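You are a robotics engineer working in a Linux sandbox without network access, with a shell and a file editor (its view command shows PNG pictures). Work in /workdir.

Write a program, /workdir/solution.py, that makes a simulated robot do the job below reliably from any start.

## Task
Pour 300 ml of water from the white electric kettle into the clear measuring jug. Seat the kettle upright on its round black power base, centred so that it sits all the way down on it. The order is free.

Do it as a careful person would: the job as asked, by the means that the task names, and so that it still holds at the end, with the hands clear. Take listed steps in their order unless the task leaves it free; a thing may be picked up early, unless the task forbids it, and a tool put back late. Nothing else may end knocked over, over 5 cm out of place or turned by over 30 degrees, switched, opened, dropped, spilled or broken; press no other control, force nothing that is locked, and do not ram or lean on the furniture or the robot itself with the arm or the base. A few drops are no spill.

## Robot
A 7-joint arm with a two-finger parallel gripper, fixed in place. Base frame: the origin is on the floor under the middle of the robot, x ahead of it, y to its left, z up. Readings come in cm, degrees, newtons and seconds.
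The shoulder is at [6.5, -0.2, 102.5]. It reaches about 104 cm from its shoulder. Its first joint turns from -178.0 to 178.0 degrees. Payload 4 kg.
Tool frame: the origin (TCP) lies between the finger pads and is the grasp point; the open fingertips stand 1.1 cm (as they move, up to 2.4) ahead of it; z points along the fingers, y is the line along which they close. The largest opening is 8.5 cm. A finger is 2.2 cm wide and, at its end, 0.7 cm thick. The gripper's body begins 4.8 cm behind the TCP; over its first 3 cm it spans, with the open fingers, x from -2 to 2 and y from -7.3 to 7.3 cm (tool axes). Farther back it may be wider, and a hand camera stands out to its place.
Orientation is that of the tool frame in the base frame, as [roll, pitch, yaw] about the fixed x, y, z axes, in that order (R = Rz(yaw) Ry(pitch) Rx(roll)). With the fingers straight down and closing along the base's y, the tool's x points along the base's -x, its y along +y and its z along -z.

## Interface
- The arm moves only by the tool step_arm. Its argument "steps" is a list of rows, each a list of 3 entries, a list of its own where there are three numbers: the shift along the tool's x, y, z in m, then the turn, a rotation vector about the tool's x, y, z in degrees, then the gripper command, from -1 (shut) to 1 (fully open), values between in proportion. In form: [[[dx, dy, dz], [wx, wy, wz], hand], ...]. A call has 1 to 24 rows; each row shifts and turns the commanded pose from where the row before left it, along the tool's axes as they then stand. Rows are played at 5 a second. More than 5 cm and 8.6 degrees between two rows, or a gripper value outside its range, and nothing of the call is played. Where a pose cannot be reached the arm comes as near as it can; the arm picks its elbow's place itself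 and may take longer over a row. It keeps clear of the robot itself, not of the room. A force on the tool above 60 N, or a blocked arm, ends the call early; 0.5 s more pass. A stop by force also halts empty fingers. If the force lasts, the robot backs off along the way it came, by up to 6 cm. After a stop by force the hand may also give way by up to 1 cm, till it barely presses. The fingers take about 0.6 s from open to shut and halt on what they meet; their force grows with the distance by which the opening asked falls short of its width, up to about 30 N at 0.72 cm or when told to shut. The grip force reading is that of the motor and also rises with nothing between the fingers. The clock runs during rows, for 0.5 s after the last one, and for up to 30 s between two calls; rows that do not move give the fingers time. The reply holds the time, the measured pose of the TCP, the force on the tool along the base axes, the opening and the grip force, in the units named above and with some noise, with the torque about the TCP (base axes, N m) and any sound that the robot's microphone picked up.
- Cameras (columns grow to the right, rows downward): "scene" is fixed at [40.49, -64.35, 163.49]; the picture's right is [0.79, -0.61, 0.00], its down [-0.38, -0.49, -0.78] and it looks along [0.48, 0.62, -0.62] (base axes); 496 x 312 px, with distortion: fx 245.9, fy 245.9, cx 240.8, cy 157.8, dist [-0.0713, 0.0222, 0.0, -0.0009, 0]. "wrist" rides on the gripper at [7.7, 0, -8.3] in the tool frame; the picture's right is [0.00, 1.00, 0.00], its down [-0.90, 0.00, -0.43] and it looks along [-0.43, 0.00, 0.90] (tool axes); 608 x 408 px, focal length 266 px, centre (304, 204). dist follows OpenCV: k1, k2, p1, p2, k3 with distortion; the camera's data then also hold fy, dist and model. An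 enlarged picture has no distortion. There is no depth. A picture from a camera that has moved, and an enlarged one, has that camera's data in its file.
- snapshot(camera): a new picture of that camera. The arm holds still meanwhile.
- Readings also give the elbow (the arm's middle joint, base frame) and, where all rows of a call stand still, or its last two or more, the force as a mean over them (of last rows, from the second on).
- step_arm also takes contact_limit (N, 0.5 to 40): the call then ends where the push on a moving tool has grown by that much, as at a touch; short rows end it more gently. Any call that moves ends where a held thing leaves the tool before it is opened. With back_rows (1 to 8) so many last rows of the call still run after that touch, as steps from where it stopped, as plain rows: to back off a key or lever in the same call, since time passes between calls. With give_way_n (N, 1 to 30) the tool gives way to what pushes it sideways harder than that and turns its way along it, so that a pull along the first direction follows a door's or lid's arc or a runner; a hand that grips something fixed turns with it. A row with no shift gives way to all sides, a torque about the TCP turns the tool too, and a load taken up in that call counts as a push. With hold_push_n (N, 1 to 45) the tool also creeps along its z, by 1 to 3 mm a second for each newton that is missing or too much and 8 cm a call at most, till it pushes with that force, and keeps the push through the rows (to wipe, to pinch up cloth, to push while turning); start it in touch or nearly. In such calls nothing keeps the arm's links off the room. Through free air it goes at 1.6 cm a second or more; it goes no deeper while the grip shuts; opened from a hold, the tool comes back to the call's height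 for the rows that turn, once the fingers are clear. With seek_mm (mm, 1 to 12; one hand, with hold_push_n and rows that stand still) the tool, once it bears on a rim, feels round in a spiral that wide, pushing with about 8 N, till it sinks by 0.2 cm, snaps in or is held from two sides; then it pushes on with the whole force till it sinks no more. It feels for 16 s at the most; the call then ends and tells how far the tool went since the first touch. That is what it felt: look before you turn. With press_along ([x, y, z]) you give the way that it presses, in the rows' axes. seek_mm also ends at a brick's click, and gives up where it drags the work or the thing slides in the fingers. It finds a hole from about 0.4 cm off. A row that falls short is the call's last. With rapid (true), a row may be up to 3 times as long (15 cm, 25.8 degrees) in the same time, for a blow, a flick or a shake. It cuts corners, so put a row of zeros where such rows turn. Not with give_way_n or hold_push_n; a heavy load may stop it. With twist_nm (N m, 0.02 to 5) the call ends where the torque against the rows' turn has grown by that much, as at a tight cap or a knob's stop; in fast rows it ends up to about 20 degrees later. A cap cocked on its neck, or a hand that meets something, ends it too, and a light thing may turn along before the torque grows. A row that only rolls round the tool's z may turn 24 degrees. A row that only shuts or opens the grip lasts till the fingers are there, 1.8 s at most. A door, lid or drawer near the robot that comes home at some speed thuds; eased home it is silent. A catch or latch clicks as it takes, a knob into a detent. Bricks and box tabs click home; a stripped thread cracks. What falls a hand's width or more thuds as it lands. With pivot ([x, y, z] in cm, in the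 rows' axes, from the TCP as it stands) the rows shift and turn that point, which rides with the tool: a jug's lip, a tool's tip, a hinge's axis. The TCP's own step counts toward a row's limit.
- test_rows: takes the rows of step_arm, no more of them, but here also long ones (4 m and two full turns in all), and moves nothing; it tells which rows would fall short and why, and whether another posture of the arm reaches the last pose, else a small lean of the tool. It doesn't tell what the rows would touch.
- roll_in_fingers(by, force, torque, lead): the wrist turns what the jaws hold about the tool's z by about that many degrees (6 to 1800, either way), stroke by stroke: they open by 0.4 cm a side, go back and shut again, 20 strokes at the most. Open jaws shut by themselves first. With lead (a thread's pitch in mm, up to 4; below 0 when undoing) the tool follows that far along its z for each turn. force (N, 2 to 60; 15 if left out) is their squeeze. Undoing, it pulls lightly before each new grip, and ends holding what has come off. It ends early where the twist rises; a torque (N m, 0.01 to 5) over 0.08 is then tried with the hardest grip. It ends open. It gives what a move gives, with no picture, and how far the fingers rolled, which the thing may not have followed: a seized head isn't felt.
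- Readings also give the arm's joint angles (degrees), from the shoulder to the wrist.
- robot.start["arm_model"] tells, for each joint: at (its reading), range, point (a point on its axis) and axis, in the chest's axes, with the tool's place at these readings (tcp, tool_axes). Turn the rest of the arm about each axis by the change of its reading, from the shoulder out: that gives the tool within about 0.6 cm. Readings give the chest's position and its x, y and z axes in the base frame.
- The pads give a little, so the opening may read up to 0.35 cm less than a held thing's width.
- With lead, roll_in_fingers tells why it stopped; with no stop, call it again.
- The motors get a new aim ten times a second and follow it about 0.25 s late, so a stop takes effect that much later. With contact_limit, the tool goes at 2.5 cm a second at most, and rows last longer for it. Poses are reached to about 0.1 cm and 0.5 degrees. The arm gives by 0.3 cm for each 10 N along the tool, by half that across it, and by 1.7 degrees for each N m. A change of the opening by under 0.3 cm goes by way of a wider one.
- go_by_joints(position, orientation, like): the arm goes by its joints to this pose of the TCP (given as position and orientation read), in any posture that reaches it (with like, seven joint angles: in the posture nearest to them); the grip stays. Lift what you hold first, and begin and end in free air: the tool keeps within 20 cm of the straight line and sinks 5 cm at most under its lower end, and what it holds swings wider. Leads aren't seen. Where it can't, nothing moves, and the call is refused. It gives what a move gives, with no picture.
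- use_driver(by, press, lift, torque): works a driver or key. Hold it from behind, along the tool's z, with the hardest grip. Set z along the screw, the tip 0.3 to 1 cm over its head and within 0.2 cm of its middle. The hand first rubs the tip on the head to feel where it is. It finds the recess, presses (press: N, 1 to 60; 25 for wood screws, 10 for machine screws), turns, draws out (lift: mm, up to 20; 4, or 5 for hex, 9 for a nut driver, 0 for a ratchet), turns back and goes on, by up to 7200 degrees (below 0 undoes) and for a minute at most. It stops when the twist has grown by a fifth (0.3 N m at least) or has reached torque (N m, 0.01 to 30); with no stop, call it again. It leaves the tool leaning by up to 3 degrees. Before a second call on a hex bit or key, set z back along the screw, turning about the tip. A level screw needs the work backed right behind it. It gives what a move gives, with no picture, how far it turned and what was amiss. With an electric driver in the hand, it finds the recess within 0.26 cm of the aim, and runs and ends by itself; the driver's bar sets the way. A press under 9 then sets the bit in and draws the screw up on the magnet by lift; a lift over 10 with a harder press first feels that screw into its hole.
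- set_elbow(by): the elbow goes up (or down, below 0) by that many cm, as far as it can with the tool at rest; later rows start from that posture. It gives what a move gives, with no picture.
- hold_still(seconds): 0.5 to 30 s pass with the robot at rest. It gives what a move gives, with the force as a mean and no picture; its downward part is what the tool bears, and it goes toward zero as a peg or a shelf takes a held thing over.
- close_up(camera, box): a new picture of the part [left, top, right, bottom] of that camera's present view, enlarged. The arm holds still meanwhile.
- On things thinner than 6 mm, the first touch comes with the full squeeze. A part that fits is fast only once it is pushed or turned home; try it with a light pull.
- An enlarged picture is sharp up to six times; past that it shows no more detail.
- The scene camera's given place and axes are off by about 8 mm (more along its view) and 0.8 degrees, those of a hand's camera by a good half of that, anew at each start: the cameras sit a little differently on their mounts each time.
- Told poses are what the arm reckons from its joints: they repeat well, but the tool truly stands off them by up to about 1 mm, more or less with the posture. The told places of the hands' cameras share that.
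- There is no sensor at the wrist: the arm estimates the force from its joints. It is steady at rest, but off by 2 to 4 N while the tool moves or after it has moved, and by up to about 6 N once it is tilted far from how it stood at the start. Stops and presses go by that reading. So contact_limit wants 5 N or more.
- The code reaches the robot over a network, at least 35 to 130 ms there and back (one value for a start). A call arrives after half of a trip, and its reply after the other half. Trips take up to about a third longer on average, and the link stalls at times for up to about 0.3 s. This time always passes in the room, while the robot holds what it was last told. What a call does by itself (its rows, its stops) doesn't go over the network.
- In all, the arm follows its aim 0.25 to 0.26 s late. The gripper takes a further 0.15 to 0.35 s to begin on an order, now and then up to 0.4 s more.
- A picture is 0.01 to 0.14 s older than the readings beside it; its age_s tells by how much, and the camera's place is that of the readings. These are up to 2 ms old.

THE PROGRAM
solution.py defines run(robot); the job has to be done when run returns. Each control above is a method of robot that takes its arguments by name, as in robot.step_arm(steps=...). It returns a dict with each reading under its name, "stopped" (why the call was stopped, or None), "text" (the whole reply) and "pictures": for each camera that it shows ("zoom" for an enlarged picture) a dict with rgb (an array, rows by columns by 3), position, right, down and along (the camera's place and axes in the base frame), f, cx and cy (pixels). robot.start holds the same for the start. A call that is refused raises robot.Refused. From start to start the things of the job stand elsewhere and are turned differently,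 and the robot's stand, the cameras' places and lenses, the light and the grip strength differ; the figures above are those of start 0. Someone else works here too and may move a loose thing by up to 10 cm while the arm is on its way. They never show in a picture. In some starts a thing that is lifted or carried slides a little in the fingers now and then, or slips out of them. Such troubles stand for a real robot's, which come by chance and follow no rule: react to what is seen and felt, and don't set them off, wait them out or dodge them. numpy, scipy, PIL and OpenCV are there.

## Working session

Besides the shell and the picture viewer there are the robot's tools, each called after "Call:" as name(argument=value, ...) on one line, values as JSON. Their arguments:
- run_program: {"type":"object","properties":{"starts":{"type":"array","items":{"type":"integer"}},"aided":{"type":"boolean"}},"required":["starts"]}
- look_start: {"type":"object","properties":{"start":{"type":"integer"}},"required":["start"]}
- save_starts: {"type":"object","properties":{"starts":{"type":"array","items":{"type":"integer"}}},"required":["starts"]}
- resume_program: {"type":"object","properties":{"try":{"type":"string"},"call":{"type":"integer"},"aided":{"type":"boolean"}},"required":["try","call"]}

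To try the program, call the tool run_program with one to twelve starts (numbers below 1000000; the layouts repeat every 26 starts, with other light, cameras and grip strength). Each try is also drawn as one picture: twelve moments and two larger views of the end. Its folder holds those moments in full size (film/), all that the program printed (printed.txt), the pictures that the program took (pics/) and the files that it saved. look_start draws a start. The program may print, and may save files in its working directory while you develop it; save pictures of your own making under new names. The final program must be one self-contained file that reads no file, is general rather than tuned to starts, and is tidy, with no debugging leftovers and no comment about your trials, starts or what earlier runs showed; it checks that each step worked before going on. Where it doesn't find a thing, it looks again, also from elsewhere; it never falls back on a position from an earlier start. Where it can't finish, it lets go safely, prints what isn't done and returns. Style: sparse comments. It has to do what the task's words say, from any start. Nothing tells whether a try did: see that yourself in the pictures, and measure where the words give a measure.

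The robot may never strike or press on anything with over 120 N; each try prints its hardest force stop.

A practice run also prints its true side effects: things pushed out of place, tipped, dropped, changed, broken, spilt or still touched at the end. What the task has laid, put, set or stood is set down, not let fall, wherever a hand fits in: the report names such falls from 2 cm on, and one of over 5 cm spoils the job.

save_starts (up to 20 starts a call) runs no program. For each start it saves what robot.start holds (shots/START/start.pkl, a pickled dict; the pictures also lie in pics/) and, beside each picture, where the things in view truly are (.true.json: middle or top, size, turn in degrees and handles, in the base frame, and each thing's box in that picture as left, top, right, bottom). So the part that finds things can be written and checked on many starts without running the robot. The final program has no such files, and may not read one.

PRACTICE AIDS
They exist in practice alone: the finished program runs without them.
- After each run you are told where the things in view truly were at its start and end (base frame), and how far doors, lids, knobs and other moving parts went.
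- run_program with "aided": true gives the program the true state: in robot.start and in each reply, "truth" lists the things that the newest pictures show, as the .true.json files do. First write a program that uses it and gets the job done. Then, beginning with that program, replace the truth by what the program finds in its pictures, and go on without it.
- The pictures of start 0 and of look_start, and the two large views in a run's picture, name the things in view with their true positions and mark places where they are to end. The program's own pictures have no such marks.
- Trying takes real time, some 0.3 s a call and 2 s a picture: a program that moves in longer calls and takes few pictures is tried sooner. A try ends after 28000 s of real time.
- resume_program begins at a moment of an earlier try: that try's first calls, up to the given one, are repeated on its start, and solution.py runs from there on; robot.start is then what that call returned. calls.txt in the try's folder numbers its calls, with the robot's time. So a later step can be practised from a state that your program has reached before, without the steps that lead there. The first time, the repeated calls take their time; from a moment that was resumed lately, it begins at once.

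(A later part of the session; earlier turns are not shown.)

View /workdir/pics/m.png

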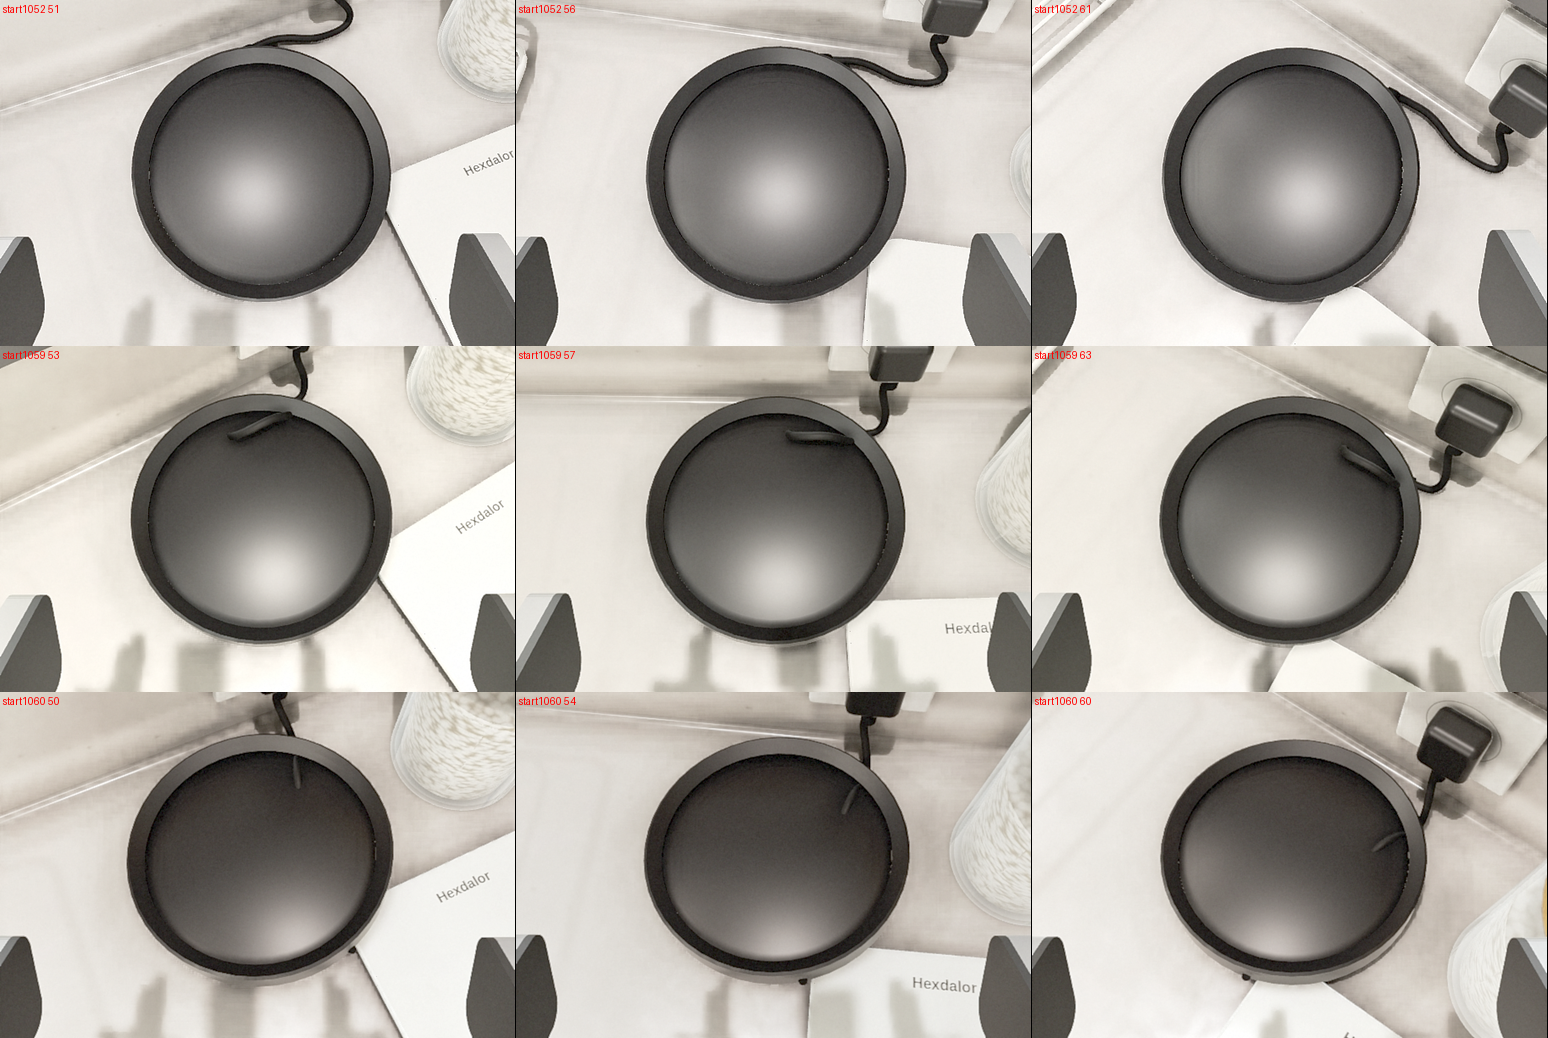

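```bash
cd /workdir; wc -l solution.py; cat dev/p8_job.py
```

```text
1069 solution.py


TARGET = 300
UNTILTED = 65.0
SURVEY = [(b, 25, 69) for b in (55, 35, 15, -5, -25, -45)] + [(b, 38, 42) for b in (-35, -15, 5, 25, 45)]


class Job:
    def __init__(self, robot):
        self.robot, self.arm = robot, Arm(robot)
        self.wrist_mount = self.scene_mount = FIXED
        self.kettle = self.base = self.jug = self.planner = self.empty = None
        self.sweeps = self.seatings = self.dip = 0
        self.held = self.seated = self.gauged = self.hidden = False
        self.poured, self.steepest, self.tilt, self.heading = 0.0, UNTILTED, 0.0, 0.0

    def look(self, holding=False):
        return View(self.robot.snapshot(camera="wrist")["pictures"]["wrist"], True, self.wrist_mount, holding)

    def zoom(self, whole, place, radius, height):
        """An enlarged picture of a place, by the camera that took the whole one."""
        box = whole.box(place + np.r_[ring(radius, -1)[:, 0], ring(radius, height)[:, 0]])
        camera, mount = ("wrist", self.wrist_mount) if whole.wrist else ("scene", self.scene_mount)
        return View(self.robot.close_up(camera=camera, box=box)["pictures"]["zoom"], whole.wrist, mount, whole.holding)

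    def go(self, goal, bend):
        if not self.arm.travel(goal, bend, slack=25):
            raise Trouble("the arm found no way")

    def survey(self):
        """Sweep the hand's camera over the counter, each time along another line."""
        views, (aside, out) = [], ((0, 0), (8, -3), (-8, 2))[self.sweeps % 3]
        self.sweeps += 1
        self.arm.fingers(8.5)
        for around, radius, dip in SURVEY:
            place = self.arm.kin.shoulder * [1, 1, 0] + (radius + out) * level_dir(around + aside) + 133 * UP
            self.arm.travel(pose(place, tool_axes(around + aside, dip)), 1)
            views.append(self.look())
        self.find_kettle_and_base(views)
        self.find_jug(views)
        if self.empty is None and not self.seatings:
            self.align_scene_camera()

    def find_kettle_and_base(self, views):
        if self.seatings and apart(self.kettle, self.base) < 8:
            (kettle,), (share,), _ = fit(views, [(kettle_outline, self.kettle, LEANING)], WIDE)
            note('resurvey', share, E=kettle)
            if share > 0.5:
                self.kettle = kettle
                return
        lids = peaks(ring_votes(views, 5.9, 107.7, True), 3)
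        kettles = [(standing(lid, yaw), vote) for lid, vote in lids for yaw in HEADINGS]
        kettle = max(kettles, key=lambda entry: entry[1] + contrast(views, handle_outline, entry[0]))[0]
        base = pose(peaks(ring_votes(views, 8.95, 89.7, True), 1)[0][0])
        things = [(kettle_outline, kettle, [1, 1, 0, 0, 0, 5]), (base_outline, base, TILTING)]
        found, shares, shift = fit(views, things, (1.5, 0.8, 0.4, 0.3), np.repeat([0.3, 0.25], 3))
        note('survey', *shares, lean(found[-1]))
        if min(shares) < 0.5:
            raise Trouble(f"the {('kettle', 'base')[np.argmin(shares)]} was not found")
        flat = lean(found[1]) < 2 and shares[1] > 0.75
        if flat:
            things[1] = (base_outline, base, FLAT)
            found, _, more = fit(views, things, (1.2, 0.6, 0.3), np.repeat([0.3, 0.25], 3))
            shift += more
        self.kettle, self.base = found
        self.wrist_mount = self.wrist_mount + shift
        if not flat:
            self.inspect_base()

    def inspect_base(self):
        """Measure from above how a base lies that its cord props up."""
        place, views = self.base[:3, 3], []
        for aside in (-30, 0, 30):
            heading = bearing(place - self.arm.kin.shoulder) + aside
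            if self.arm.travel(pose(place - 13 * level_dir(heading) + 29 * UP, tool_axes(heading, 42)), 1):
                views.append(self.zoom(self.look(), place, 12, 4))
        (base,), (share,), _ = fit(views, [(base_outline, self.base, LEANING[:5] + [0])], (1, 0.6, 0.4, 0.25, 0.2))
        note('inspect', len(views), share, *apply(base, SEAT), lean(base), bearing(base[:3, 2]))
        if share > 0.5:
            self.base = base

    def find_jug(self, views):
        """Take a close look at the likeliest places, until one shows the jug."""
        others = [(apply(self.kettle, [3, 0, 0]), 13), (self.base[:3, 3], 10), (self.arm.kin.shoulder, 22)]
        posts = tall_things(views, others)
        for rank, place in jug_places(views, [self.kettle[:3, 3], self.base[:3, 3]]):
            planner = Planner(self.arm.kin, posts, place)
            if self.arm.travel(planner.view_jug(place), 1):
                view = self.zoom(self.look(), place, 7.5, 15)
                jug, score = search(view, jug_outline, pose(place), 1.2)
                share = fit([view], [(jug_outline, jug, NEARLY)], (0.4, 0.3, 0.2))[1][0]
                note('jug', rank / 2 + score + share, rank, score, share, apart(jug, pose(place)))
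                if rank / 2 + score + share > 1.78:
                    break
        else:
            raise Trouble("the jug was not found")
        if self.jug is None or np.linalg.norm(place - self.jug) > 1:
            self.empty, self.hidden = None, False
        self.jug, self.planner = place, planner
        self.read_jug(view)

    def align_scene_camera(self):
        """Measure how it sits from the things that the hand's camera has placed, in its picture that fits best."""
        replies = (self.robot.start, self.robot.snapshot(camera="scene"))
        views = [View(reply["pictures"]["scene"], False) for reply in replies]
        told = views[0].frame

        def match(trial):
            view, mount = trial
            view.frame = nudged(told, mount)
            return contrast([view], kettle_outline, self.kettle) + contrast([view], base_outline, self.base) / 2

        mounts = [np.r_[0, 0, 0, a, b, 0] for a in np.linspace(-3, 3, 16) for b in np.linspace(-3, 3, 16)]
        view, coarse = max(((view, mount) for view in views for mount in mounts), key=match)
        view.frame = nudged(told, coarse)
        things = [(kettle_outline, self.kettle, FIXED), (base_outline, self.base, FIXED),
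                  (jug_outline, pose(self.jug), FIXED)]
        self.scene_mount = coarse + fit([view], things, (1.2, 0.8, 0.6), np.full(6, 0.8))[2]
        note('align', views.index(view), *self.scene_mount)

    def see_kettle(self):
        (kettle,), (share,), _ = fit([self.look()], [(kettle_outline, self.kettle, [1, 1, 0, 0, 0, 3])], WIDE[1:])
        note('see', share, apart(kettle, self.kettle), E=kettle)
        if share < 0.5 or apart(kettle, self.kettle) > 2:
            raise Trouble("the kettle is not where it was")
        self.kettle = kettle

    def see_held(self):
        freedom = [0.5, 0.5, 0.5, 2, 4, 3] if self.tilt else [0.3, 0.3, 0.3, 2, 2, 3]
        thing = (handle_outline, self.arm.aim @ np.linalg.inv(hung(self.tilt)), freedom)
        (kettle,), (share,), _ = fit([self.look()], [thing], (1.2, 0.8, 0.5, 0.3))
        note('held', share, apart(kettle, thing[1]), E=kettle)
        if share < 0.5 or apart(kettle, thing[1]) > 4:
            raise Trouble("the kettle does not hang on the fingers as it should")
        return kettle

    def turn_kettle(self, slide, angle, pinch):
        """Slide and turn it on the counter by the top of its handle."""
        arm = self.arm
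        arm.fingers(6.4)
        self.go(hovering(self.kettle @ pinch, arm.kin.shoulder), 1)
        self.see_kettle()
        try:
            arm.follow([shifted(self.kettle @ pinch, 6 * UP)], settle=1)
            self.see_kettle()
            arm.follow([shifted(self.kettle @ pinch, 4 * UP), self.kettle @ pinch], cm=1.2, contact_limit=10)
            arm.fingers(0)
            if not 1.5 < arm.reply["width"] < 3:
                raise Trouble("the fingers missed the handle")
            way = [shifted(self.kettle, slide) @ spin(a) for a in np.linspace(0, angle, int(abs(angle) / 4) + 2)]
            arm.follow([kettle @ pinch for kettle in way], cm=0.8, settle=1)
            self.kettle = way[-1]
        finally:
            arm.fingers(6)
            arm.attempt([shifted(arm.aim, 6 * UP), hovering(arm.aim, arm.kin.shoulder)], cm=2.5)
        self.see_kettle()

    def hook_kettle(self):
        """Put both fingers through the handle, spread them and lift."""
        arm = self.arm
        self.dip = self.planner.entry([self.kettle])[1][0]
        arm.fingers(3.5)
        self.go(hooking(self.kettle, self.dip)[0], -1)
        self.see_kettle()
        try:
            arm.follow(hooking(self.kettle, self.dip)[:3], cm=3, degrees=5)
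            arm.raise_elbow()
            self.see_kettle()
            arm.follow(hooking(self.kettle, self.dip)[2:], cm=1.5, degrees=4, contact_limit=10)
        except Trouble:
            self.withdraw()
            raise
        arm.fingers(8.5)
        self.held, self.seated = True, False
        arm.follow([shifted(arm.aim, 2 * UP), shifted(self.kettle, 3 * UP) @ hung()], cm=0.8, degrees=2, settle=2)
        self.see_held()
        self.rise()

    def pick_up(self):
        if apart(self.kettle, self.base) > 8:
            cost, slide, angle, pinch = self.planner.grab(self.kettle, self.base[:3, 3])
            note('plan', cost, np.linalg.norm(slide), angle)
            if angle or slide.any():
                self.turn_kettle(slide, angle, pinch)
        self.hook_kettle()

    def rise(self):
        kettle = self.arm.aim @ np.linalg.inv(hung())
        self.arm.follow([lowering(kettle, self.arm.kin.shoulder)[0] @ hung()], cm=2)

    def set_down(self, kettle):
        """Lower it until its weight is off the fingers; returns the views taken as the hand leaves."""
        arm = self.arm
        arm.attempt([shifted(kettle, 1.2 * UP) @ hung()], cm=0.5)
        hanging = arm.push()
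        for depth in np.arange(0, kettle[2, 3] - COUNTER + 2.5, 0.3):
            if not arm.attempt([shifted(kettle, -depth * UP) @ hung()], cm=0.4) or arm.push() > hanging + 10:
                break
        note('down', depth, hanging, arm.reply['force'][2])
        self.kettle, self.held = shifted(kettle, min(0, 0.5 - depth) * UP), False
        self.dip = self.planner.entry([self.kettle])[1][0]
        return self.withdraw()

    def withdraw(self):
        arm, way, views = self.arm, hooking(self.kettle, self.dip), []
        arm.fingers(3.5)
        for stop in way[::-1]:
            if apart(stop, way[-1]) > apart(arm.aim, way[-1]) - 1.5:
                arm.attempt([stop], cm=1.2 if apart(stop, way[-1]) < 10 else 3, degrees=4)
                views.append(self.look())
        return views

    def put_back(self):
        """Stand the kettle where it was taken from."""
        way = lowering(self.kettle, self.arm.kin.shoulder)
        if apart(self.arm.aim, way[2] @ hung()) > 5:
            self.tilt_to(0)
            self.rise()
            self.arm.swing(way[0] @ hung())
            self.arm.follow(way[1:3] @ hung(), cm=1.5)
        self.set_down(way[3])

    def glimpse(self):
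        """The scene camera's view of the jug, with the kettle out of its way meanwhile."""
        arm, whole = self.arm, View(self.robot.start["pictures"]["scene"], False, self.scene_mount)
        aside = self.planner.aside(arm.aim @ np.linalg.inv(hung()), self.jug, whole.frame[:3, 3])
        arm.follow([shifted(arm.aim, aside)], cm=2.5, settle=3)
        view = self.zoom(whole, self.jug, 7.5, 15)
        if aside.any():
            arm.follow([shifted(arm.aim, -aside)], cm=2.5)
        return view

    def read_jug(self, view, empty=None):
        """Whether a close view shows the jug in its place; takes its level too, if that shows."""
        jug, score = search(view, jug_outline, pose(self.jug), 8)
        note('sight', view.wrist, score, apart(jug, pose(self.jug)))
        if score < 0.4 or apart(jug, pose(self.jug)) > 1.5:
            return False
        jug = fit([view], [(jug_outline, jug, NEARLY)], (0.4, 0.3, 0.3))[0][0]
        water = water_in(wall_steps(view, jug) - (wall_steps(empty, jug) if empty else 0), view.wrist)
        if water and self.steepest > UNTILTED:
            self.poured, self.gauged = water, True
        note('read', self.steepest, water, score)
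        return True

    def check_jug(self):
        """See that the jug still stands under the lip, and read it."""
        for _ in range(3):
            view = self.glimpse()
            if self.read_jug(view, self.empty) and (self.gauged or self.steepest < 79):
                self.empty = view if self.steepest == UNTILTED else self.empty
                return
        self.hidden = True
        raise Trouble("the scene camera does not show the jug and its level")

    def tilt_to(self, tilt):
        if tilt != self.tilt:
            way = np.linspace(self.tilt, tilt, int(abs(tilt - self.tilt) / 3) + 2)[1:]
            self.tilt = tilt
            self.arm.follow([pouring(self.jug, self.heading, t) @ hung(t) for t in way], cm=3)

    def short(self):
        return self.poured < TARGET - 9 and self.steepest < (98 if self.poured else 83)

    def fill(self):
        """Pour by steps of the tilt. A step gives some 11 ml, and 22 ml more for each degree that it adds."""
        self.heading = self.planner.pour(self.jug)
        self.arm.swing(pouring(self.jug, self.heading, 0) @ hung())
        self.see_held()
        if not self.hidden:  # a hidden jug is read by the hand's camera, with the kettle put back after each step
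            self.check_jug()
            self.tilt_to(50)
            self.check_jug()
        self.tilt_to(UNTILTED)
        droop = UNTILTED - lean(self.see_held())
        note('droop', droop)
        while self.short():
            need = TARGET - self.poured
            step = np.clip((need - 35 * (need > 60) - 11) / 22, 0.1, 5 if self.steepest < 79 else 3)
            self.steepest, self.gauged = self.steepest + step, False
            self.poured += 11 + 22 * step if self.poured else 0
            self.tilt_to(self.steepest + droop)
            self.robot.hold_still(seconds=2.5)
            self.tilt_to(self.tilt - 12)
            self.robot.hold_still(seconds=1.5)
            self.check_jug()
        self.tilt_to(0)

    def find_base(self):
        """Look at the base past the kettle, until two sightings agree."""
        freedom = TILTING if self.seatings and lean(self.base) > 1 else FLAT
        for distance in (36, 43, 31):
            self.arm.swing(self.planner.view_base(self.base[:3, 3], distance) @ hung())
            view = self.look(holding=True)
            base, score = search(view, base_outline, self.base, 13)
            base = fit([view], [(base_outline, base, freedom)], (1.2, 0.8, 0.4, 0.3))[0][0]
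            note('base', score, apart(base, self.base))
            if score > 0.35 and apart(base, self.base) < 1.2:
                self.base = between(self.base, base, 2)[0]
                return
            if score > 0.35:
                self.base = base
        raise Trouble("the base was not found")

    def seat(self):
        self.find_base()
        way = self.planner.seat(self.base, upright=self.seatings > 0)
        self.arm.swing(way[0] @ hung())
        slip = (self.see_held() - way[0])[:3, 3] * [1, 1, 0]
        way[:, :3, 3] -= slip - unit(slip) * min(0.25, np.linalg.norm(slip))
        note('slip', *slip)
        self.arm.follow(way[1:3] @ hung(), cm=1.5)
        self.seatings += 1
        views = self.set_down(way[3])
        (kettle,), (share,), _ = fit(views[1:], [(kettle_outline, self.kettle, LEANING)], WIDE)
        error = kettle[:3, 3] - apply(self.base, SEAT)
        note('seated', share, *error, lean(kettle), E=kettle)
        if share < 0.5:
            raise Trouble("the kettle is not where it was set down")
        self.kettle = kettle
        self.seated = (np.linalg.norm(error[:2]) < 1.2 and error[2] < 0.6 and kettle[2, 3] > COUNTER + 1
                       and lean(kettle) < np.clip(lean(self.base) + 0.5, 2, 6))

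    def work(self, pour):
        if self.planner is None:
            self.survey()
        self.pick_up()
        if pour and self.short():
            self.fill()
        self.seat()

    def let_go(self):
        """Free the hand in a place known to be clear, and have the counter surveyed anew."""
        for way_out in (self.put_back, self.seat, self.put_back):
            try:
                if self.held:
                    way_out()
            except (Trouble, self.robot.Refused) as trouble:
                print(f"Could not set the kettle down there: {trouble}.")
        self.planner = None

    def missing(self):
        checks = (("no water was poured", self.steepest > UNTILTED),
                  ("the level in the jug could not be read", self.gauged or self.steepest == UNTILTED),
                  (f"the jug holds about {self.poured:.0f} ml", not self.gauged or abs(self.poured - TARGET) < 25),
                  ("the kettle is not seated on its base", self.seated),
                  ("the kettle still hangs on the hand", not self.held))
        return [what for what, done in checks if not done]


def run(robot):
    job = Job(robot)
    for pour in [True] * 8 + [False] * 3:
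        try:
            job.work(pour)
        except (Trouble, robot.Refused) as trouble:
            print(f"Starting over: {trouble}.")
            job.let_go()
        if job.held or (not (pour and job.short()) and (job.seated or job.seatings >= 3)):
            break
    if job.missing():
        print(f"Not done: {'; '.join(job.missing())}.")
    else:
        print(f"Done: the jug holds about {job.poured:.0f} ml and the kettle is seated on its base.")
```

```bash
cd /workdir/dev; cat p0_head.py p2_arm.py p7_plan.py; cat t66.py lab.py; ls
```

```text
"""Pour 300 ml from the kettle into the measuring jug, then seat the kettle on its base.

Lengths are in cm and angles in degrees, in the robot's base frame.
"""
import cv2
import numpy as np
from scipy.interpolate import CubicSpline
from scipy.ndimage import gaussian_filter1d
from scipy.optimize import least_squares
from scipy.spatial import KDTree
from scipy.spatial.transform import Rotation

UP = np.array([0.0, 0.0, 1.0])
COUNTER = 88.0
OVERHEAD = COUNTER + 26


class Trouble(Exception):
    """A step did not work."""


def turn(vector):
    return Rotation.from_rotvec(vector, degrees=True).as_matrix()


def turn_of(matrix):
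    return Rotation.from_matrix(matrix).as_rotvec(degrees=True)


def unit(vectors):
    return vectors / (np.linalg.norm(vectors, axis=-1, keepdims=True) + 1e-9)


def level_dir(angle):
    a = np.radians(angle)
    return np.stack([np.cos(a), np.sin(a), np.zeros_like(a)], -1)


def bearing(vector):
    return np.degrees(np.arctan2(vector[1], vector[0]))


def wrap(angle):
    return (angle + 180) % 360 - 180


def pose(position, axes=np.eye(3)):
    out = np.eye(4)
    out[:3, :3], out[:3, 3] = axes, position
    return out


def apply(frame, points):
    return np.asarray(points) @ frame[:3, :3].T + frame[:3, 3]


def shifted(frame, by):
    return pose(frame[:3, 3] + by, frame[:3, :3])


def nudged(frame, by):
    return frame @ pose(by[:3], turn(by[3:]))


def apart(a, b):
    return np.linalg.norm(a[:3, 3] - b[:3, 3])


def lean(frame):
    return np.degrees(np.arccos(min(1, frame[2, 2])))


def tool_axes(heading, dip):
    """Fingers point along heading, dip degrees below level, the camera on top."""
    return turn(heading * UP) @ turn([0, 90 + dip, 0]) @ turn(180 * UP)


def between(a, b, count):
    """count poses on the straight way from a to b, the last being b."""
    t = np.arange(1, count + 1)[:, None] / count
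    out = np.tile(np.eye(4), (count, 1, 1))
    out[:, :3, :3] = a[:3, :3] @ turn(t * turn_of(a[:3, :3].T @ b[:3, :3]))
    out[:, :3, 3] = a[:3, 3] + t * (b[:3, 3] - a[:3, 3])
    return out


def densify(start, stops, cm, degrees):
    out = []
    for stop in stops:
        angle = np.linalg.norm(turn_of(start[:3, :3].T @ stop[:3, :3]))
        out.extend(between(start, stop, int(np.ceil(max(apart(start, stop) / cm, angle / degrees, 0.01) - 1e-6))))
        start = stop
    return out


def lowest(tools):
    return (placed(tools, HAND_BALLS)[..., 2] - HAND_BALLS[:, 3]).min(1)


class Arm:
    """Moves the tool to absolute poses and keeps track of the commanded one."""

    def __init__(self, robot):
        self.robot = robot
        self.kin = Kinematics(robot.start)
        self.reply = robot.start
        self.aim = self.measured()
        self.grip = 1.0

    def measured(self):
        axes = Rotation.from_euler("xyz", self.reply["orientation"], degrees=True).as_matrix()
        return pose(self.reply["position"], axes)

    def joints(self):
        return np.array(self.reply["joint angles"], float)

    def rows(self, poses):
        rows, before = [], self.aim
        for after in poses:
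            step = np.linalg.inv(before) @ after
            rows.append([(step[:3, 3] / 100).tolist(), turn_of(step[:3, :3]).tolist(), self.grip])
            before = after
        return rows

    def attempt(self, stops, cm=4.0, degrees=8.0, settle=0, **options):
        """Go through the stops at so much a row; False if the way was cut short."""
        poses = densify(self.aim, stops, cm, degrees)
        poses += poses[-1:] * settle
        for i in range(0, len(poses), 24):
            part = poses[i:i + 24]
            self.reply = self.robot.step_arm(steps=self.rows(part), **options)
            if self.reply["stopped"] or "out of reach" in self.reply["text"]:
                self.aim = self.measured()
                return False
            self.aim = part[-1]
        return True

    def follow(self, stops, **options):
        if not self.attempt(stops, **options):
            raise Trouble(f"a move was cut short ({self.reply['stopped'] or 'out of reach'})")

    def reachable(self, stops):
        return "every row is in reach" in self.robot.test_rows(steps=self.rows(stops))["text"]

    def fingers(self, opening):
        self.grip = float(np.clip(opening / 4.25 - 1, -1, 1))
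        self.reply = self.robot.step_arm(steps=self.rows([self.aim]))

    def push(self):
        """The upward force on the tool at rest."""
        self.reply = self.robot.hold_still(seconds=0.5)
        return self.reply["mean force"][2]

    def raise_elbow(self):
        top = self.kin.forward(self.kin.inverse(self.aim[None], 1))[1][0, 3]
        if np.linalg.norm(top - self.reply["elbow"]) > 5:
            try:
                self.reply = self.robot.set_elbow(by=max(1.0, float(top[2] - self.reply["elbow"][2]) + 0.5))
            except self.robot.Refused:
                pass

    def hop(self, q, halvings=2):
        """Go by joints to a posture, in halves where the whole way is refused."""
        goal = self.kin.forward(q[None])[0][0]
        angles = Rotation.from_matrix(goal[:3, :3]).as_euler("xyz", degrees=True)
        try:
            self.reply = self.robot.go_by_joints(position=goal[:3, 3].tolist(), orientation=angles.tolist(),
                                                 like=q.tolist())
        except self.robot.Refused:
            half = (self.joints() + q) / 2
            clear = halvings > 0 and lowest(self.kin.forward(half[None])[0])[0] > OVERHEAD
            return clear and self.hop(half, halvings - 1) and self.hop(q, halvings - 1)
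        self.aim = self.measured()
        return not self.reply["stopped"]

    def glide(self, q, *beyond):
        """Follow the way that evenly turning joints would take, raised where the hand would hang low."""
        change = np.abs(q - self.joints())
        count = int(min(change.max() / 15 + 1, 22))
        way = self.kin.forward(np.linspace(self.joints(), q, count + 1)[1:])[0]
        way[:, 2, 3] += np.maximum(0, OVERHEAD - lowest(way))
        for part in np.array_split([*way[:count - len(beyond)], *beyond], int(change[0] / 60 + 1)):
            if not (self.reachable(part) and self.attempt(part)):
                return False
            self.raise_elbow()
        return True

    def travel(self, goal, bend, slack=60):
        """Take the empty hand to a pose in free air, with the joints within slack of their planned angles."""
        now, q = self.joints(), self.kin.inverse(goal[None], bend)[0]
        if bend * now[5] < 0:
            # The wrist is bent over to its other side high up, where nothing is in its way.
            move = self.glide if bend < 0 else self.hop
            if move(np.r_[now[0] - now[2], 12, 0, 62, now[4], -35 * bend, now[6]]):
                move(np.r_[self.joints()[:5], 55 * bend, self.joints()[6]])
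        if bend * self.joints()[5] > 0 and self.glide(q, goal):
            return np.abs(self.joints() - q).max() < slack or self.hop(q, 0) or np.abs(self.joints() - q).max() < 100
        return self.hop(q)

    def swing(self, goal):
        """Take the level hand to a pose by circling the shoulder, with room left for the elbow."""
        reach = [tool[:3, 3] - self.kin.shoulder for tool in (self.aim, goal)]
        ends = [(bearing(r), np.hypot(*r[:2]), r[2], wrap(bearing(tool[:3, 2]) - bearing(r)))
                for r, tool in zip(reach, (self.aim, goal))]
        way = []
        for around, radius, height, aside in np.linspace(*ends, 12)[1:-1]:
            along, across = self.kin.hand * level_dir(aside)[:2]
            radius = max(radius, along + np.sqrt(max(0, 29 ** 2 - across ** 2)))
            way.append(pose(self.kin.shoulder + radius * level_dir(around) + height * UP,
                            turn((around + aside - bearing(goal[:3, 2])) * UP) @ goal[:3, :3]))
        self.follow(way + [goal], cm=2.5, degrees=5)
        self.raise_elbow()


CARRY = 106.0
SEAT = 1.7 * UP
LIP = np.array([-8.0, 0.0, 19.6])
HEADINGS = np.arange(-180.0, 180, 5)
DIPS = np.array([0, 12, 24, 38])
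HAND_BALLS = np.array([[0, 4.5, 0, 1.5], [0, -4.5, 0, 1.5], [0, 5.3, -5, 2.2], [0, -5.3, -5, 2.2], [7.7, 0, -10, 4],
                       [0, 0, -10, 4.5], [0, 0, -17, 4.5], [0, 0, -24, 4.5], [0, 0, -31, 5.5]])
KETTLE_BALLS = np.r_[np.c_[6.4 * level_dir(HEADINGS[::9]) + 1.5 * UP, np.full(8, 1.6)],
                     [[0, 0, 8, 7.2], [0, 0, 15, 6.6], [5.8, -10, 2.5, 1.5], [12.4, 0, 7, 1.5], [12.2, 0, 14, 1.5]]]

# The tool in the kettle's frame: on the top of the handle, or level with both fingers through it.
PINCHES = [pose([9.3, 0, 17.9], tool_axes(heading, dip)) for heading, dip in ((0, 90), (0, 76), (180, 72))]
HOOK = pose([9.2, 1.8, 11.3], turn([-90, 0, 0]))


def placed(frames, balls):
    return balls[:, :3] @ frames[..., :3, :3].swapaxes(-1, -2) + frames[..., None, :3, 3]


def standing(place, yaw):
    return pose(place, turn(yaw * UP))


def spin(yaw):
    return standing(0 * UP, yaw)


def hung(tilt=0.0):
    """The hook once the kettle has settled on the fingers under its weight."""
    sag = [np.interp(tilt, [0, 64], ends) for ends in ([-2.5, -1], [-5.5, 1.5], [-8.5, -2.5])]
    return pose([10, 0, 17], turn(sag).T) @ pose([-9.7, -0.15, -17]) @ HOOK


def hooking(kettle, dip):
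    """The tool's way into the handle; it starts dipped, so that the wrist comes down last."""
    return [kettle @ pose([0, -back, up]) @ nudged(HOOK, [0, 0, 0, -dip * part, 0, 0])
            for back, up, part in ((9, 22, 1), (8.5, 11, 0.75), (8, 0, 0.5), (4, 0, 0.25), (0, 0, 0))]


def hovering(tool, shoulder):
    """Above a pinch, leaning out so that the wrist stays in its range."""
    axes = turn(20 * unit(np.cross(tool[:3, 3] - shoulder, UP))) @ tool[:3, :3]
    return pose(tool[:3, 3] - 14 * axes[:, 2], axes)


def pouring(jug, yaw, tilt):
    """The kettle tilted, with its lip over the jug and its foot clear of the rim."""
    rise = 18.8 * max(0, (np.cos(np.radians(tilt)) - 0.4) / 0.6)
    lip = standing(jug + 2 * level_dir(yaw) + (18.8 + rise) * UP, yaw)
    return lip @ pose([0, 0, 0], turn([0, -tilt, 0])) @ pose(-LIP)


def lowering(kettle, shoulder):
    """The kettle's way down to a pose; far out it slants in under anything that overhangs the place."""
    out = (kettle[:3, 3] - shoulder) * [1, 1, 0]
    out = unit(out) * np.clip((np.linalg.norm(out) - 55) / 20, 0, 1)
    top = standing(np.r_[kettle[:2, 3], CARRY] - 5 * out, bearing(kettle[:3, 0]))
    return np.array([top, shifted(kettle, 3 * UP - 2 * out), shifted(kettle, 1.7 * UP), kettle])


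class Planner:
    """Chooses among ways by how near they come to the joints' limits and to the things around."""

    def __init__(self, kin, posts, jug):
        self.kin = kin
        posts = posts[np.linalg.norm(posts[:, :2] - jug[:2], axis=1) > 11]
        rim = np.concatenate([jug + radius * level_dir(HEADINGS[::3]) + 14.5 * UP for radius in (3, 6, 9.5)])
        self.tree = KDTree(np.concatenate([np.r_[posts, rim] - depth * UP for depth in range(0, 18, 3)]))

    def crowding(self, frames, balls):
        gaps = self.tree.query(placed(frames, balls), distance_upper_bound=12)[0] - balls[:, 3]
        return (np.maximum(0, 4.5 - gaps.min(1)) ** 3).sum(1) / 20

    def cost(self, tools, kettles=None, bend=-1):
        """One figure for each way, given as tool poses and those of the kettle with them."""
        tools = np.array(tools)
        q = np.unwrap(self.kin.inverse(tools.reshape(-1, 4, 4), bend).reshape(len(tools), -1, 7), period=360, axis=1)
        margin = self.kin.margin(q.reshape(-1, 7)).reshape(len(tools), -1).min(1)
        cost = (np.maximum(0, 25 - margin) / 8) ** 2 + 100 * (margin < 5) + self.crowding(tools, HAND_BALLS)
        if kettles is None:
            return cost
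        kettles = np.array(kettles)
        reach = np.linalg.norm((kettles @ [0, 0, 10, 1])[..., :2] - self.kin.shoulder[:2], axis=-1).min(1)
        return cost + self.crowding(kettles, KETTLE_BALLS) + (np.maximum(0, 26 - reach) / 3) ** 2

    def carried(self, kettles):
        return self.cost(np.array(kettles) @ hung(), kettles)

    def entry(self, kettles):
        """For each kettle, the cost of the hand's best way into the handle, and that way's dip."""
        costs = np.array([self.cost([hooking(kettle, dip) for kettle in kettles]) for dip in DIPS])
        costs += np.abs(DIPS - 24)[:, None] / 30
        return costs.min(0), DIPS[costs.argmin(0)]

    def pinching(self, kettles):
        """The cost of each pinch on each kettle."""
        return np.array([self.cost([[tool, shifted(tool, 6 * UP), hovering(tool, self.kin.shoulder)]
                                    for tool in kettles @ pinch], kettles[:, None], 1) for pinch in PINCHES])

    def grab(self, kettle, base):
        """How to slide and then turn the kettle so that it can be hooked, and with which pinch."""
        ahead, middle, plans = bearing(base - kettle[:3, 3]), len(HEADINGS) // 2, []
        for slide in [0 * UP] + [cm * level_dir(ahead + aside) for cm in (4, 8, 12) for aside in (-45, 0, 45)]:
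            turned = np.array([shifted(kettle, slide) @ spin(angle) for angle in HEADINGS])
            steps = np.maximum(self.pinching(turned), self.pinching(kettle[None]))
            moves = np.c_[np.maximum.accumulate(steps[:, middle::-1], 1)[:, :0:-1],
                          np.maximum.accumulate(steps[:, middle:], 1)]
            moves += 1 + np.abs(HEADINGS) / 90 + np.linalg.norm(slide) / 3 + 0.2 * np.arange(len(PINCHES))[:, None]
            costs = ((HEADINGS != 0) | slide.any()) * moves.min(0) + self.entry(turned)[0]
            costs += self.carried([[shifted(k, (CARRY - COUNTER) * UP)] for k in turned])
            best = costs.argmin()
            plans.append((costs[best], slide, HEADINGS[best], PINCHES[moves[:, best].argmin()]))
        return min(plans, key=lambda plan: plan[0])

    def pour(self, jug):
        """The kettle's heading for pouring."""
        costs = self.carried([[pouring(jug, yaw, tilt) for tilt in (0, 35, 60, 85)] for yaw in HEADINGS])
        return HEADINGS[np.argmin(costs + 0.3 * (np.roll(costs, 1) + np.roll(costs, -1)).clip(0, 10))]

    def seat(self, base, upright):
        """The kettle's way onto its base, with the hand coming from the open side of the counter.

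        On a base that lies aslant it comes down square to it, or else upright so as to press it flat.
        """
        seat = base @ pose(SEAT)
        if upright:
            seat = pose(seat[:3, 3] + 7 * np.sin(np.radians(lean(base))) * UP)
        ways = np.array([lowering(seat @ spin(yaw), self.kin.shoulder) for yaw in HEADINGS])
        handle = wrap(bearing(base[:3, 3] - self.kin.shoulder) - HEADINGS)
        costs = self.carried(ways) + self.entry(ways[:, -1])[0]
        return ways[np.argmin(costs + np.abs(handle - 100) / 40 + 100 * ((handle < 85) | (handle > 140)))]

    def hiding(self, kettles, target, eye):
        """How much of the kettle, the hand and the arm stands between the eye and the target."""
        tools = kettles @ hung()
        joints = self.kin.forward(self.kin.inverse(tools, -1))[1]
        links = np.linspace(joints[:, [1, 3]], joints[:, [3, 5]], 5, axis=1).reshape(len(tools), -1, 3)
        offsets = np.concatenate([placed(kettles, KETTLE_BALLS), placed(tools, HAND_BALLS), links], 1) - target
        radii = np.r_[KETTLE_BALLS[:, 3], HAND_BALLS[:, 3], np.full(10, 7)]
        gaps = np.linalg.norm(np.cross(offsets, unit(eye - target)), axis=-1) - radii
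        return np.maximum(0, 7 - gaps.min(1)) ** 2 / 4

    def aside(self, kettle, jug, eye):
        """The least shift of the kettle that lets the eye see into the jug."""
        shifts = np.mgrid[-24:25:6, -24:25:6, 0:13:6].reshape(3, -1).T
        ways = np.array([between(kettle, shifted(kettle, shift), 3) for shift in shifts])
        costs = self.carried(ways) + self.hiding(ways[:, -1], jug + 3 * UP, eye)
        return shifts[np.argmin(costs + np.linalg.norm(shifts, axis=1) / 15)]

    def view_base(self, place, distance):
        """Where to hold the kettle so that the hand's camera looks past it at a place."""
        tools = np.array([standing(np.r_[place[:2], CARRY], angle) @ hung() for angle in HEADINGS])
        tools[:, :2, 3] = place[:2] - tools[:, :2, :3] @ [5, 0, distance]
        kettles = tools @ np.linalg.inv(hung())
        askew = np.abs(wrap(bearing(place - self.kin.shoulder) - HEADINGS - 110))
        return kettles[np.argmin(self.carried(kettles[:, None]) + askew / 60)]

    def view_jug(self, jug):
        """Where the empty hand's camera looks into the jug at a slant, ahead of the fingers or back between them."""
        tools = np.array([pose(jug + ahead * level_dir(angle) + 30 * UP, tool_axes(angle, dip))
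                          for angle in HEADINGS for ahead, dip in ((-25, 48), (15, 88))])
        q = self.kin.inverse(tools, 1)
        strain = np.abs(q[:, [4, 6]]).sum(1) / 90 + np.maximum(0, -q[:, 1]) / 5
        return tools[np.argmin(self.cost(tools[:, None], bend=1) + strain)]
exec(open('lab.py').read()); import sys
it=[]
for d in ('048_start1052','048_start1059','048_start1060'):
    Z=pics(d,'zoom')[:3]
    it+=[(d[4:]+' %d'%p['n'],(255*(p['rgb']/255.)**.55).astype(np.uint8)) for p in Z]
grid(it,3,.85)
import pickle,glob,time,json,numpy as np
for f in ('p0_head','p1_kin','p2_arm','p3_view','dbg'): exec(open(f'/workdir/dev/{f}.py').read())
from show import grid
np.set_printoptions(precision=2,suppress=True,linewidth=170)
def load(run): return pickle.load(open(f'/workdir/runs/{run}/log.pkl','rb'))
def alltruth(L):
    out={}
    for e in L:
        for k,v in things({'truth':e[5]}).items(): out.setdefault(k,{}).update(v)
    return {'truth':list(out.values())}
SURV=['019_start%d'%s for s in (38,45,46,49,6,15,10,1)]
exec(open('/workdir/dev/p4_fit.py').read())
from scipy.interpolate import CubicSpline
def draw(view,items,box=None,k=3):
    im=cv2.resize((255*(view.rgb/255.)**0.7).astype(np.uint8),None,fx=k,fy=k,interpolation=cv2.INTER_CUBIC); P=[]
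    for outline,frame in items:
        m,_=outline(apply(np.linalg.inv(frame),view.frame[:3,3])); px=(view.pixels(apply(frame,m[:,0]))+.5)*k-.5; P.append(px)
        for p in px:
            if np.abs(p).max()<1e4: cv2.circle(im,(int(p[0]*8),int(p[1]*8)),8,(255,0,0),-1,cv2.LINE_AA,3)
    P=np.concatenate(P); lo=np.maximum(P.min(0)-20*k,0).astype(int); hi=(P.max(0)+20*k).astype(int)
    return im[lo[1]:hi[1],lo[0]:hi[0]]
def ktrue(tr):
    c,yaw=kettle_truth(tr); T=kpose(tr)
    if T is not None: c=np.r_[T[:2,3],88]; yaw=bearing(T[:3,0])
    return pose(c,turn(yaw*UP))
exec(open('/workdir/dev/p5_things.py').read())
exec(open('/workdir/dev/p6_tall.py').read())
def topmap(V,posts,extra=()):
    P=np.dstack([GRID,np.full(GRID.shape[:2],88.)]); acc=[]
    for v in V:
        px=v.pixels(P); im=v.sample(v.rgb,px).astype(float); im[~v.shows(px)]=np.nan; acc.append(im)
    import warnings; warnings.simplefilter('ignore')
    im=np.nan_to_num(np.nanmedian(acc,0)).astype(np.uint8); im=cv2.resize(im,None,fx=1.5,fy=1.5)
    f=lambda p:(int((p[0]-5)/CELL*1.5),int((p[1]+80)/CELL*1.5))
    for p in posts: cv2.circle(im,f(p),2,(0,160,0) if p[2]<97 else (0,0,255) if p[2]<103 else (255,0,0),-1)
    for a,b,c in extra: cv2.line(im,f(a),f(b),c,2)
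    return np.ascontiguousarray(im.transpose(1,0,2)[::-1,::-1])
exec(open('/workdir/dev/p7_plan.py').read())
def pics(run,kind='wrist'):
    from PIL import Image
    out=[]
    for f in sorted(glob.glob(f'/workdir/runs/{run}/pics/*_{kind}.json')):
        p=json.load(open(f)); p['rgb']=np.array(Image.open(f[:-4]+'png').convert('RGB')); p['n']=int(f.split('/')[-1][:3]); out.append(p)
    return out
cand.pkl
cands.pkl
dbg.py
e1.py
e10.py
e11.py
e12.py
e13.py
e14.py
e15.py
e16.py
e17.py
e18.py
e19.py
e2.py
e3.py
e4.py
e5.py
e6.py
e7.py
e8.py
e9.py
ed.py
fin.sh
gauge.pkl
jugs.pkl
lab.py
lay.pkl
lib0.py
marks.npy
mk.sh
mont.py
mounts.pkl
old2_job.py
old2_plan.py
old3_job.py
old3_plan.py
old4_arm.py
old4_job.py
old4_plan.py
old_arm.py
old_job.py
old_kin.py
p0_head.py
p1_kin.py
p2_arm.py
p3_view.py
p4_fit.py
p5_things.py
p6_tall.py
p7_plan.py
p8_job.py
posts.pkl
posts2.pkl
show.py
sm.py
sol_v046.py
sol_v048.py
t1.py
t10.py
t11.py
t12.py
t13.py
t14.py
t15.py
t16.py
t17.py
t18.py
t19.py
t2.py
t20.py
t21.py
t22.py
t23.py
t24.py
t25.py
t26.py
t27.py
t28.py
t29.py
t3.py
t30.py
t31.py
t32.py
t33.py
t34.py
t35.py
t36.py
t37.py
t38.py
t39.py
t4.py
t40.py
t41.py
t42.py
t43.py
t44.py
t45.py
t46.py
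t47.py
t48.py
t49.py
t5.py
t50.py
t51.py
t52.py
t53.py
t54.py
t55.py
t56.py
t57.py
t58.py
t59.py
t6.py
t60.py
t61.py
t62.py
t63.py
t64.py
t65.py
t66.py
t7.py
t8.py
t9.py
vis0.py
```

```bash
cd /workdir/runs; ls 048_start1059 048_start1059/film; cat 048_start1059/printed.txt; ls 048_start1059/pics | head -80; ls /workdir/runs | tr '\n' ' '
```

```text
048_start1059:
calls.txt
film
film.png
pics
printed.txt
solution.py

048_start1059/film:
00_0s.png
01_17s.png
02_42s.png
03_56s.png
04_76s.png
05_108s.png
06_128s.png
07_162s.png
08_196s.png
09_234s.png
10_292s.png
11_335s.png
Not done: the kettle is not seated on its base.
000_scene.json
000_scene.png
000_wrist.json
000_wrist.png
005_wrist.json
005_wrist.png
008_wrist.json
008_wrist.png
011_wrist.json
011_wrist.png
016_wrist.json
016_wrist.png
020_wrist.json
020_wrist.png
028_wrist.json
028_wrist.png
032_wrist.json
032_wrist.png
037_wrist.json
037_wrist.png
040_wrist.json
040_wrist.png
044_wrist.json
044_wrist.png
048_wrist.json
048_wrist.png
052_wrist.json
052_wrist.png
053_zoom.json
053_zoom.png
056_wrist.json
056_wrist.png
057_zoom.json
057_zoom.png
062_wrist.json
062_wrist.png
063_zoom.json
063_zoom.png
067_wrist.json
067_wrist.png
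068_zoom.json
068_zoom.png
069_scene.json
069_scene.png
076_wrist.json
076_wrist.png
078_wrist.json
078_wrist.png
086_wrist.json
086_wrist.png
097_wrist.json
097_wrist.png
101_wrist.json
101_wrist.png
106_wrist.json
106_wrist.png
112_wrist.json
112_wrist.png
115_zoom.json
115_zoom.png
120_zoom.json
120_zoom.png
123_wrist.json
123_wrist.png
131_zoom.json
131_zoom.png
139_zoom.json
139_zoom.png
148_zoom.json
148_zoom.png
156_zoom.json
156_zoom.png
164_zoom.json
164_zoom.png
172_wrist.json
172_wrist.png
175_wrist.json
175_wrist.png
192_wrist.json
192_wrist.png
003_start0 004_start22 005_start5 006_start18 007_start3 008_start3 009_start23 010_start12 011_start12 012_start12 013_start0 013_start10 013_start12 013_start19 013_start20 013_start23 013_start4 013_start6 014_start0 014_start23 014_start4 015_start23 015_start4 016_start23 016_start4 017_start23 017_start4 018_start2 018_start28 018_start54 018_start80 019_start1 019_start10 019_start15 019_start38 019_start45 019_start46 019_start49 019_start6 020_start0 020_start1 020_start23 020_start4 021_start4 022_start4 023_start0 023_start1 023_start23 023_start4 024_start10 024_start11 024_start12 024_start13 024_start2 024_start23 024_start3 024_start5 024_start6 024_start7 024_start8 024_start9 025_start12 026_start12 027_start12 028_start12 029_start12 030_start13 031_start14 031_start15 031_start16 031_start17 031_start18 031_start19 031_start20 031_start21 031_start22 031_start24 031_start25 031_start5 032_start12 032_start19 032_start20 033_start12 033_start19 033_start20 034_start19 035_start0 035_start1 035_start10 035_start11 035_start12 035_start2 035_start20 035_start23 035_start3 035_start6 035_start7 035_start8 036_start12 036_start13 036_start14 036_start15 036_start16 036_start17 036_start20 036_start4 036_start5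 036_start9 037_start30 037_start32 037_start34 037_start4 037_start43 037_start44 037_start47 037_start56 038_start12 038_start19 038_start20 039_start12 039_start19 039_start20 040_start12 040_start18 040_start19 040_start20 040_start21 040_start22 040_start24 040_start25 040_start4 040_start5 041_start104 041_start105 042_start104 042_start131 042_start134 042_start136 042_start148 042_start150 042_start153 042_start154 043_start160 043_start161 043_start177 043_start178 044_start104 044_start133 044_start139 044_start153 044_start177 044_start178 045_start177 045_start178 045_start203 046_start1040 046_start1041 046_start1042 046_start1043 046_start1044 046_start1045 046_start1046 046_start1047 046_start1048 046_start1049 046_start1050 046_start1051 047_start1043 047_start1046 047_start1050 048_start1052 048_start1053 048_start1054 048_start1055 048_start1056 048_start1057 048_start1058 048_start1059 048_start1060 048_start1061 048_start1062 048_start1063 
```

```bash
cd /workdir/dev; python3 t66.py
```

```text
(no output)
```

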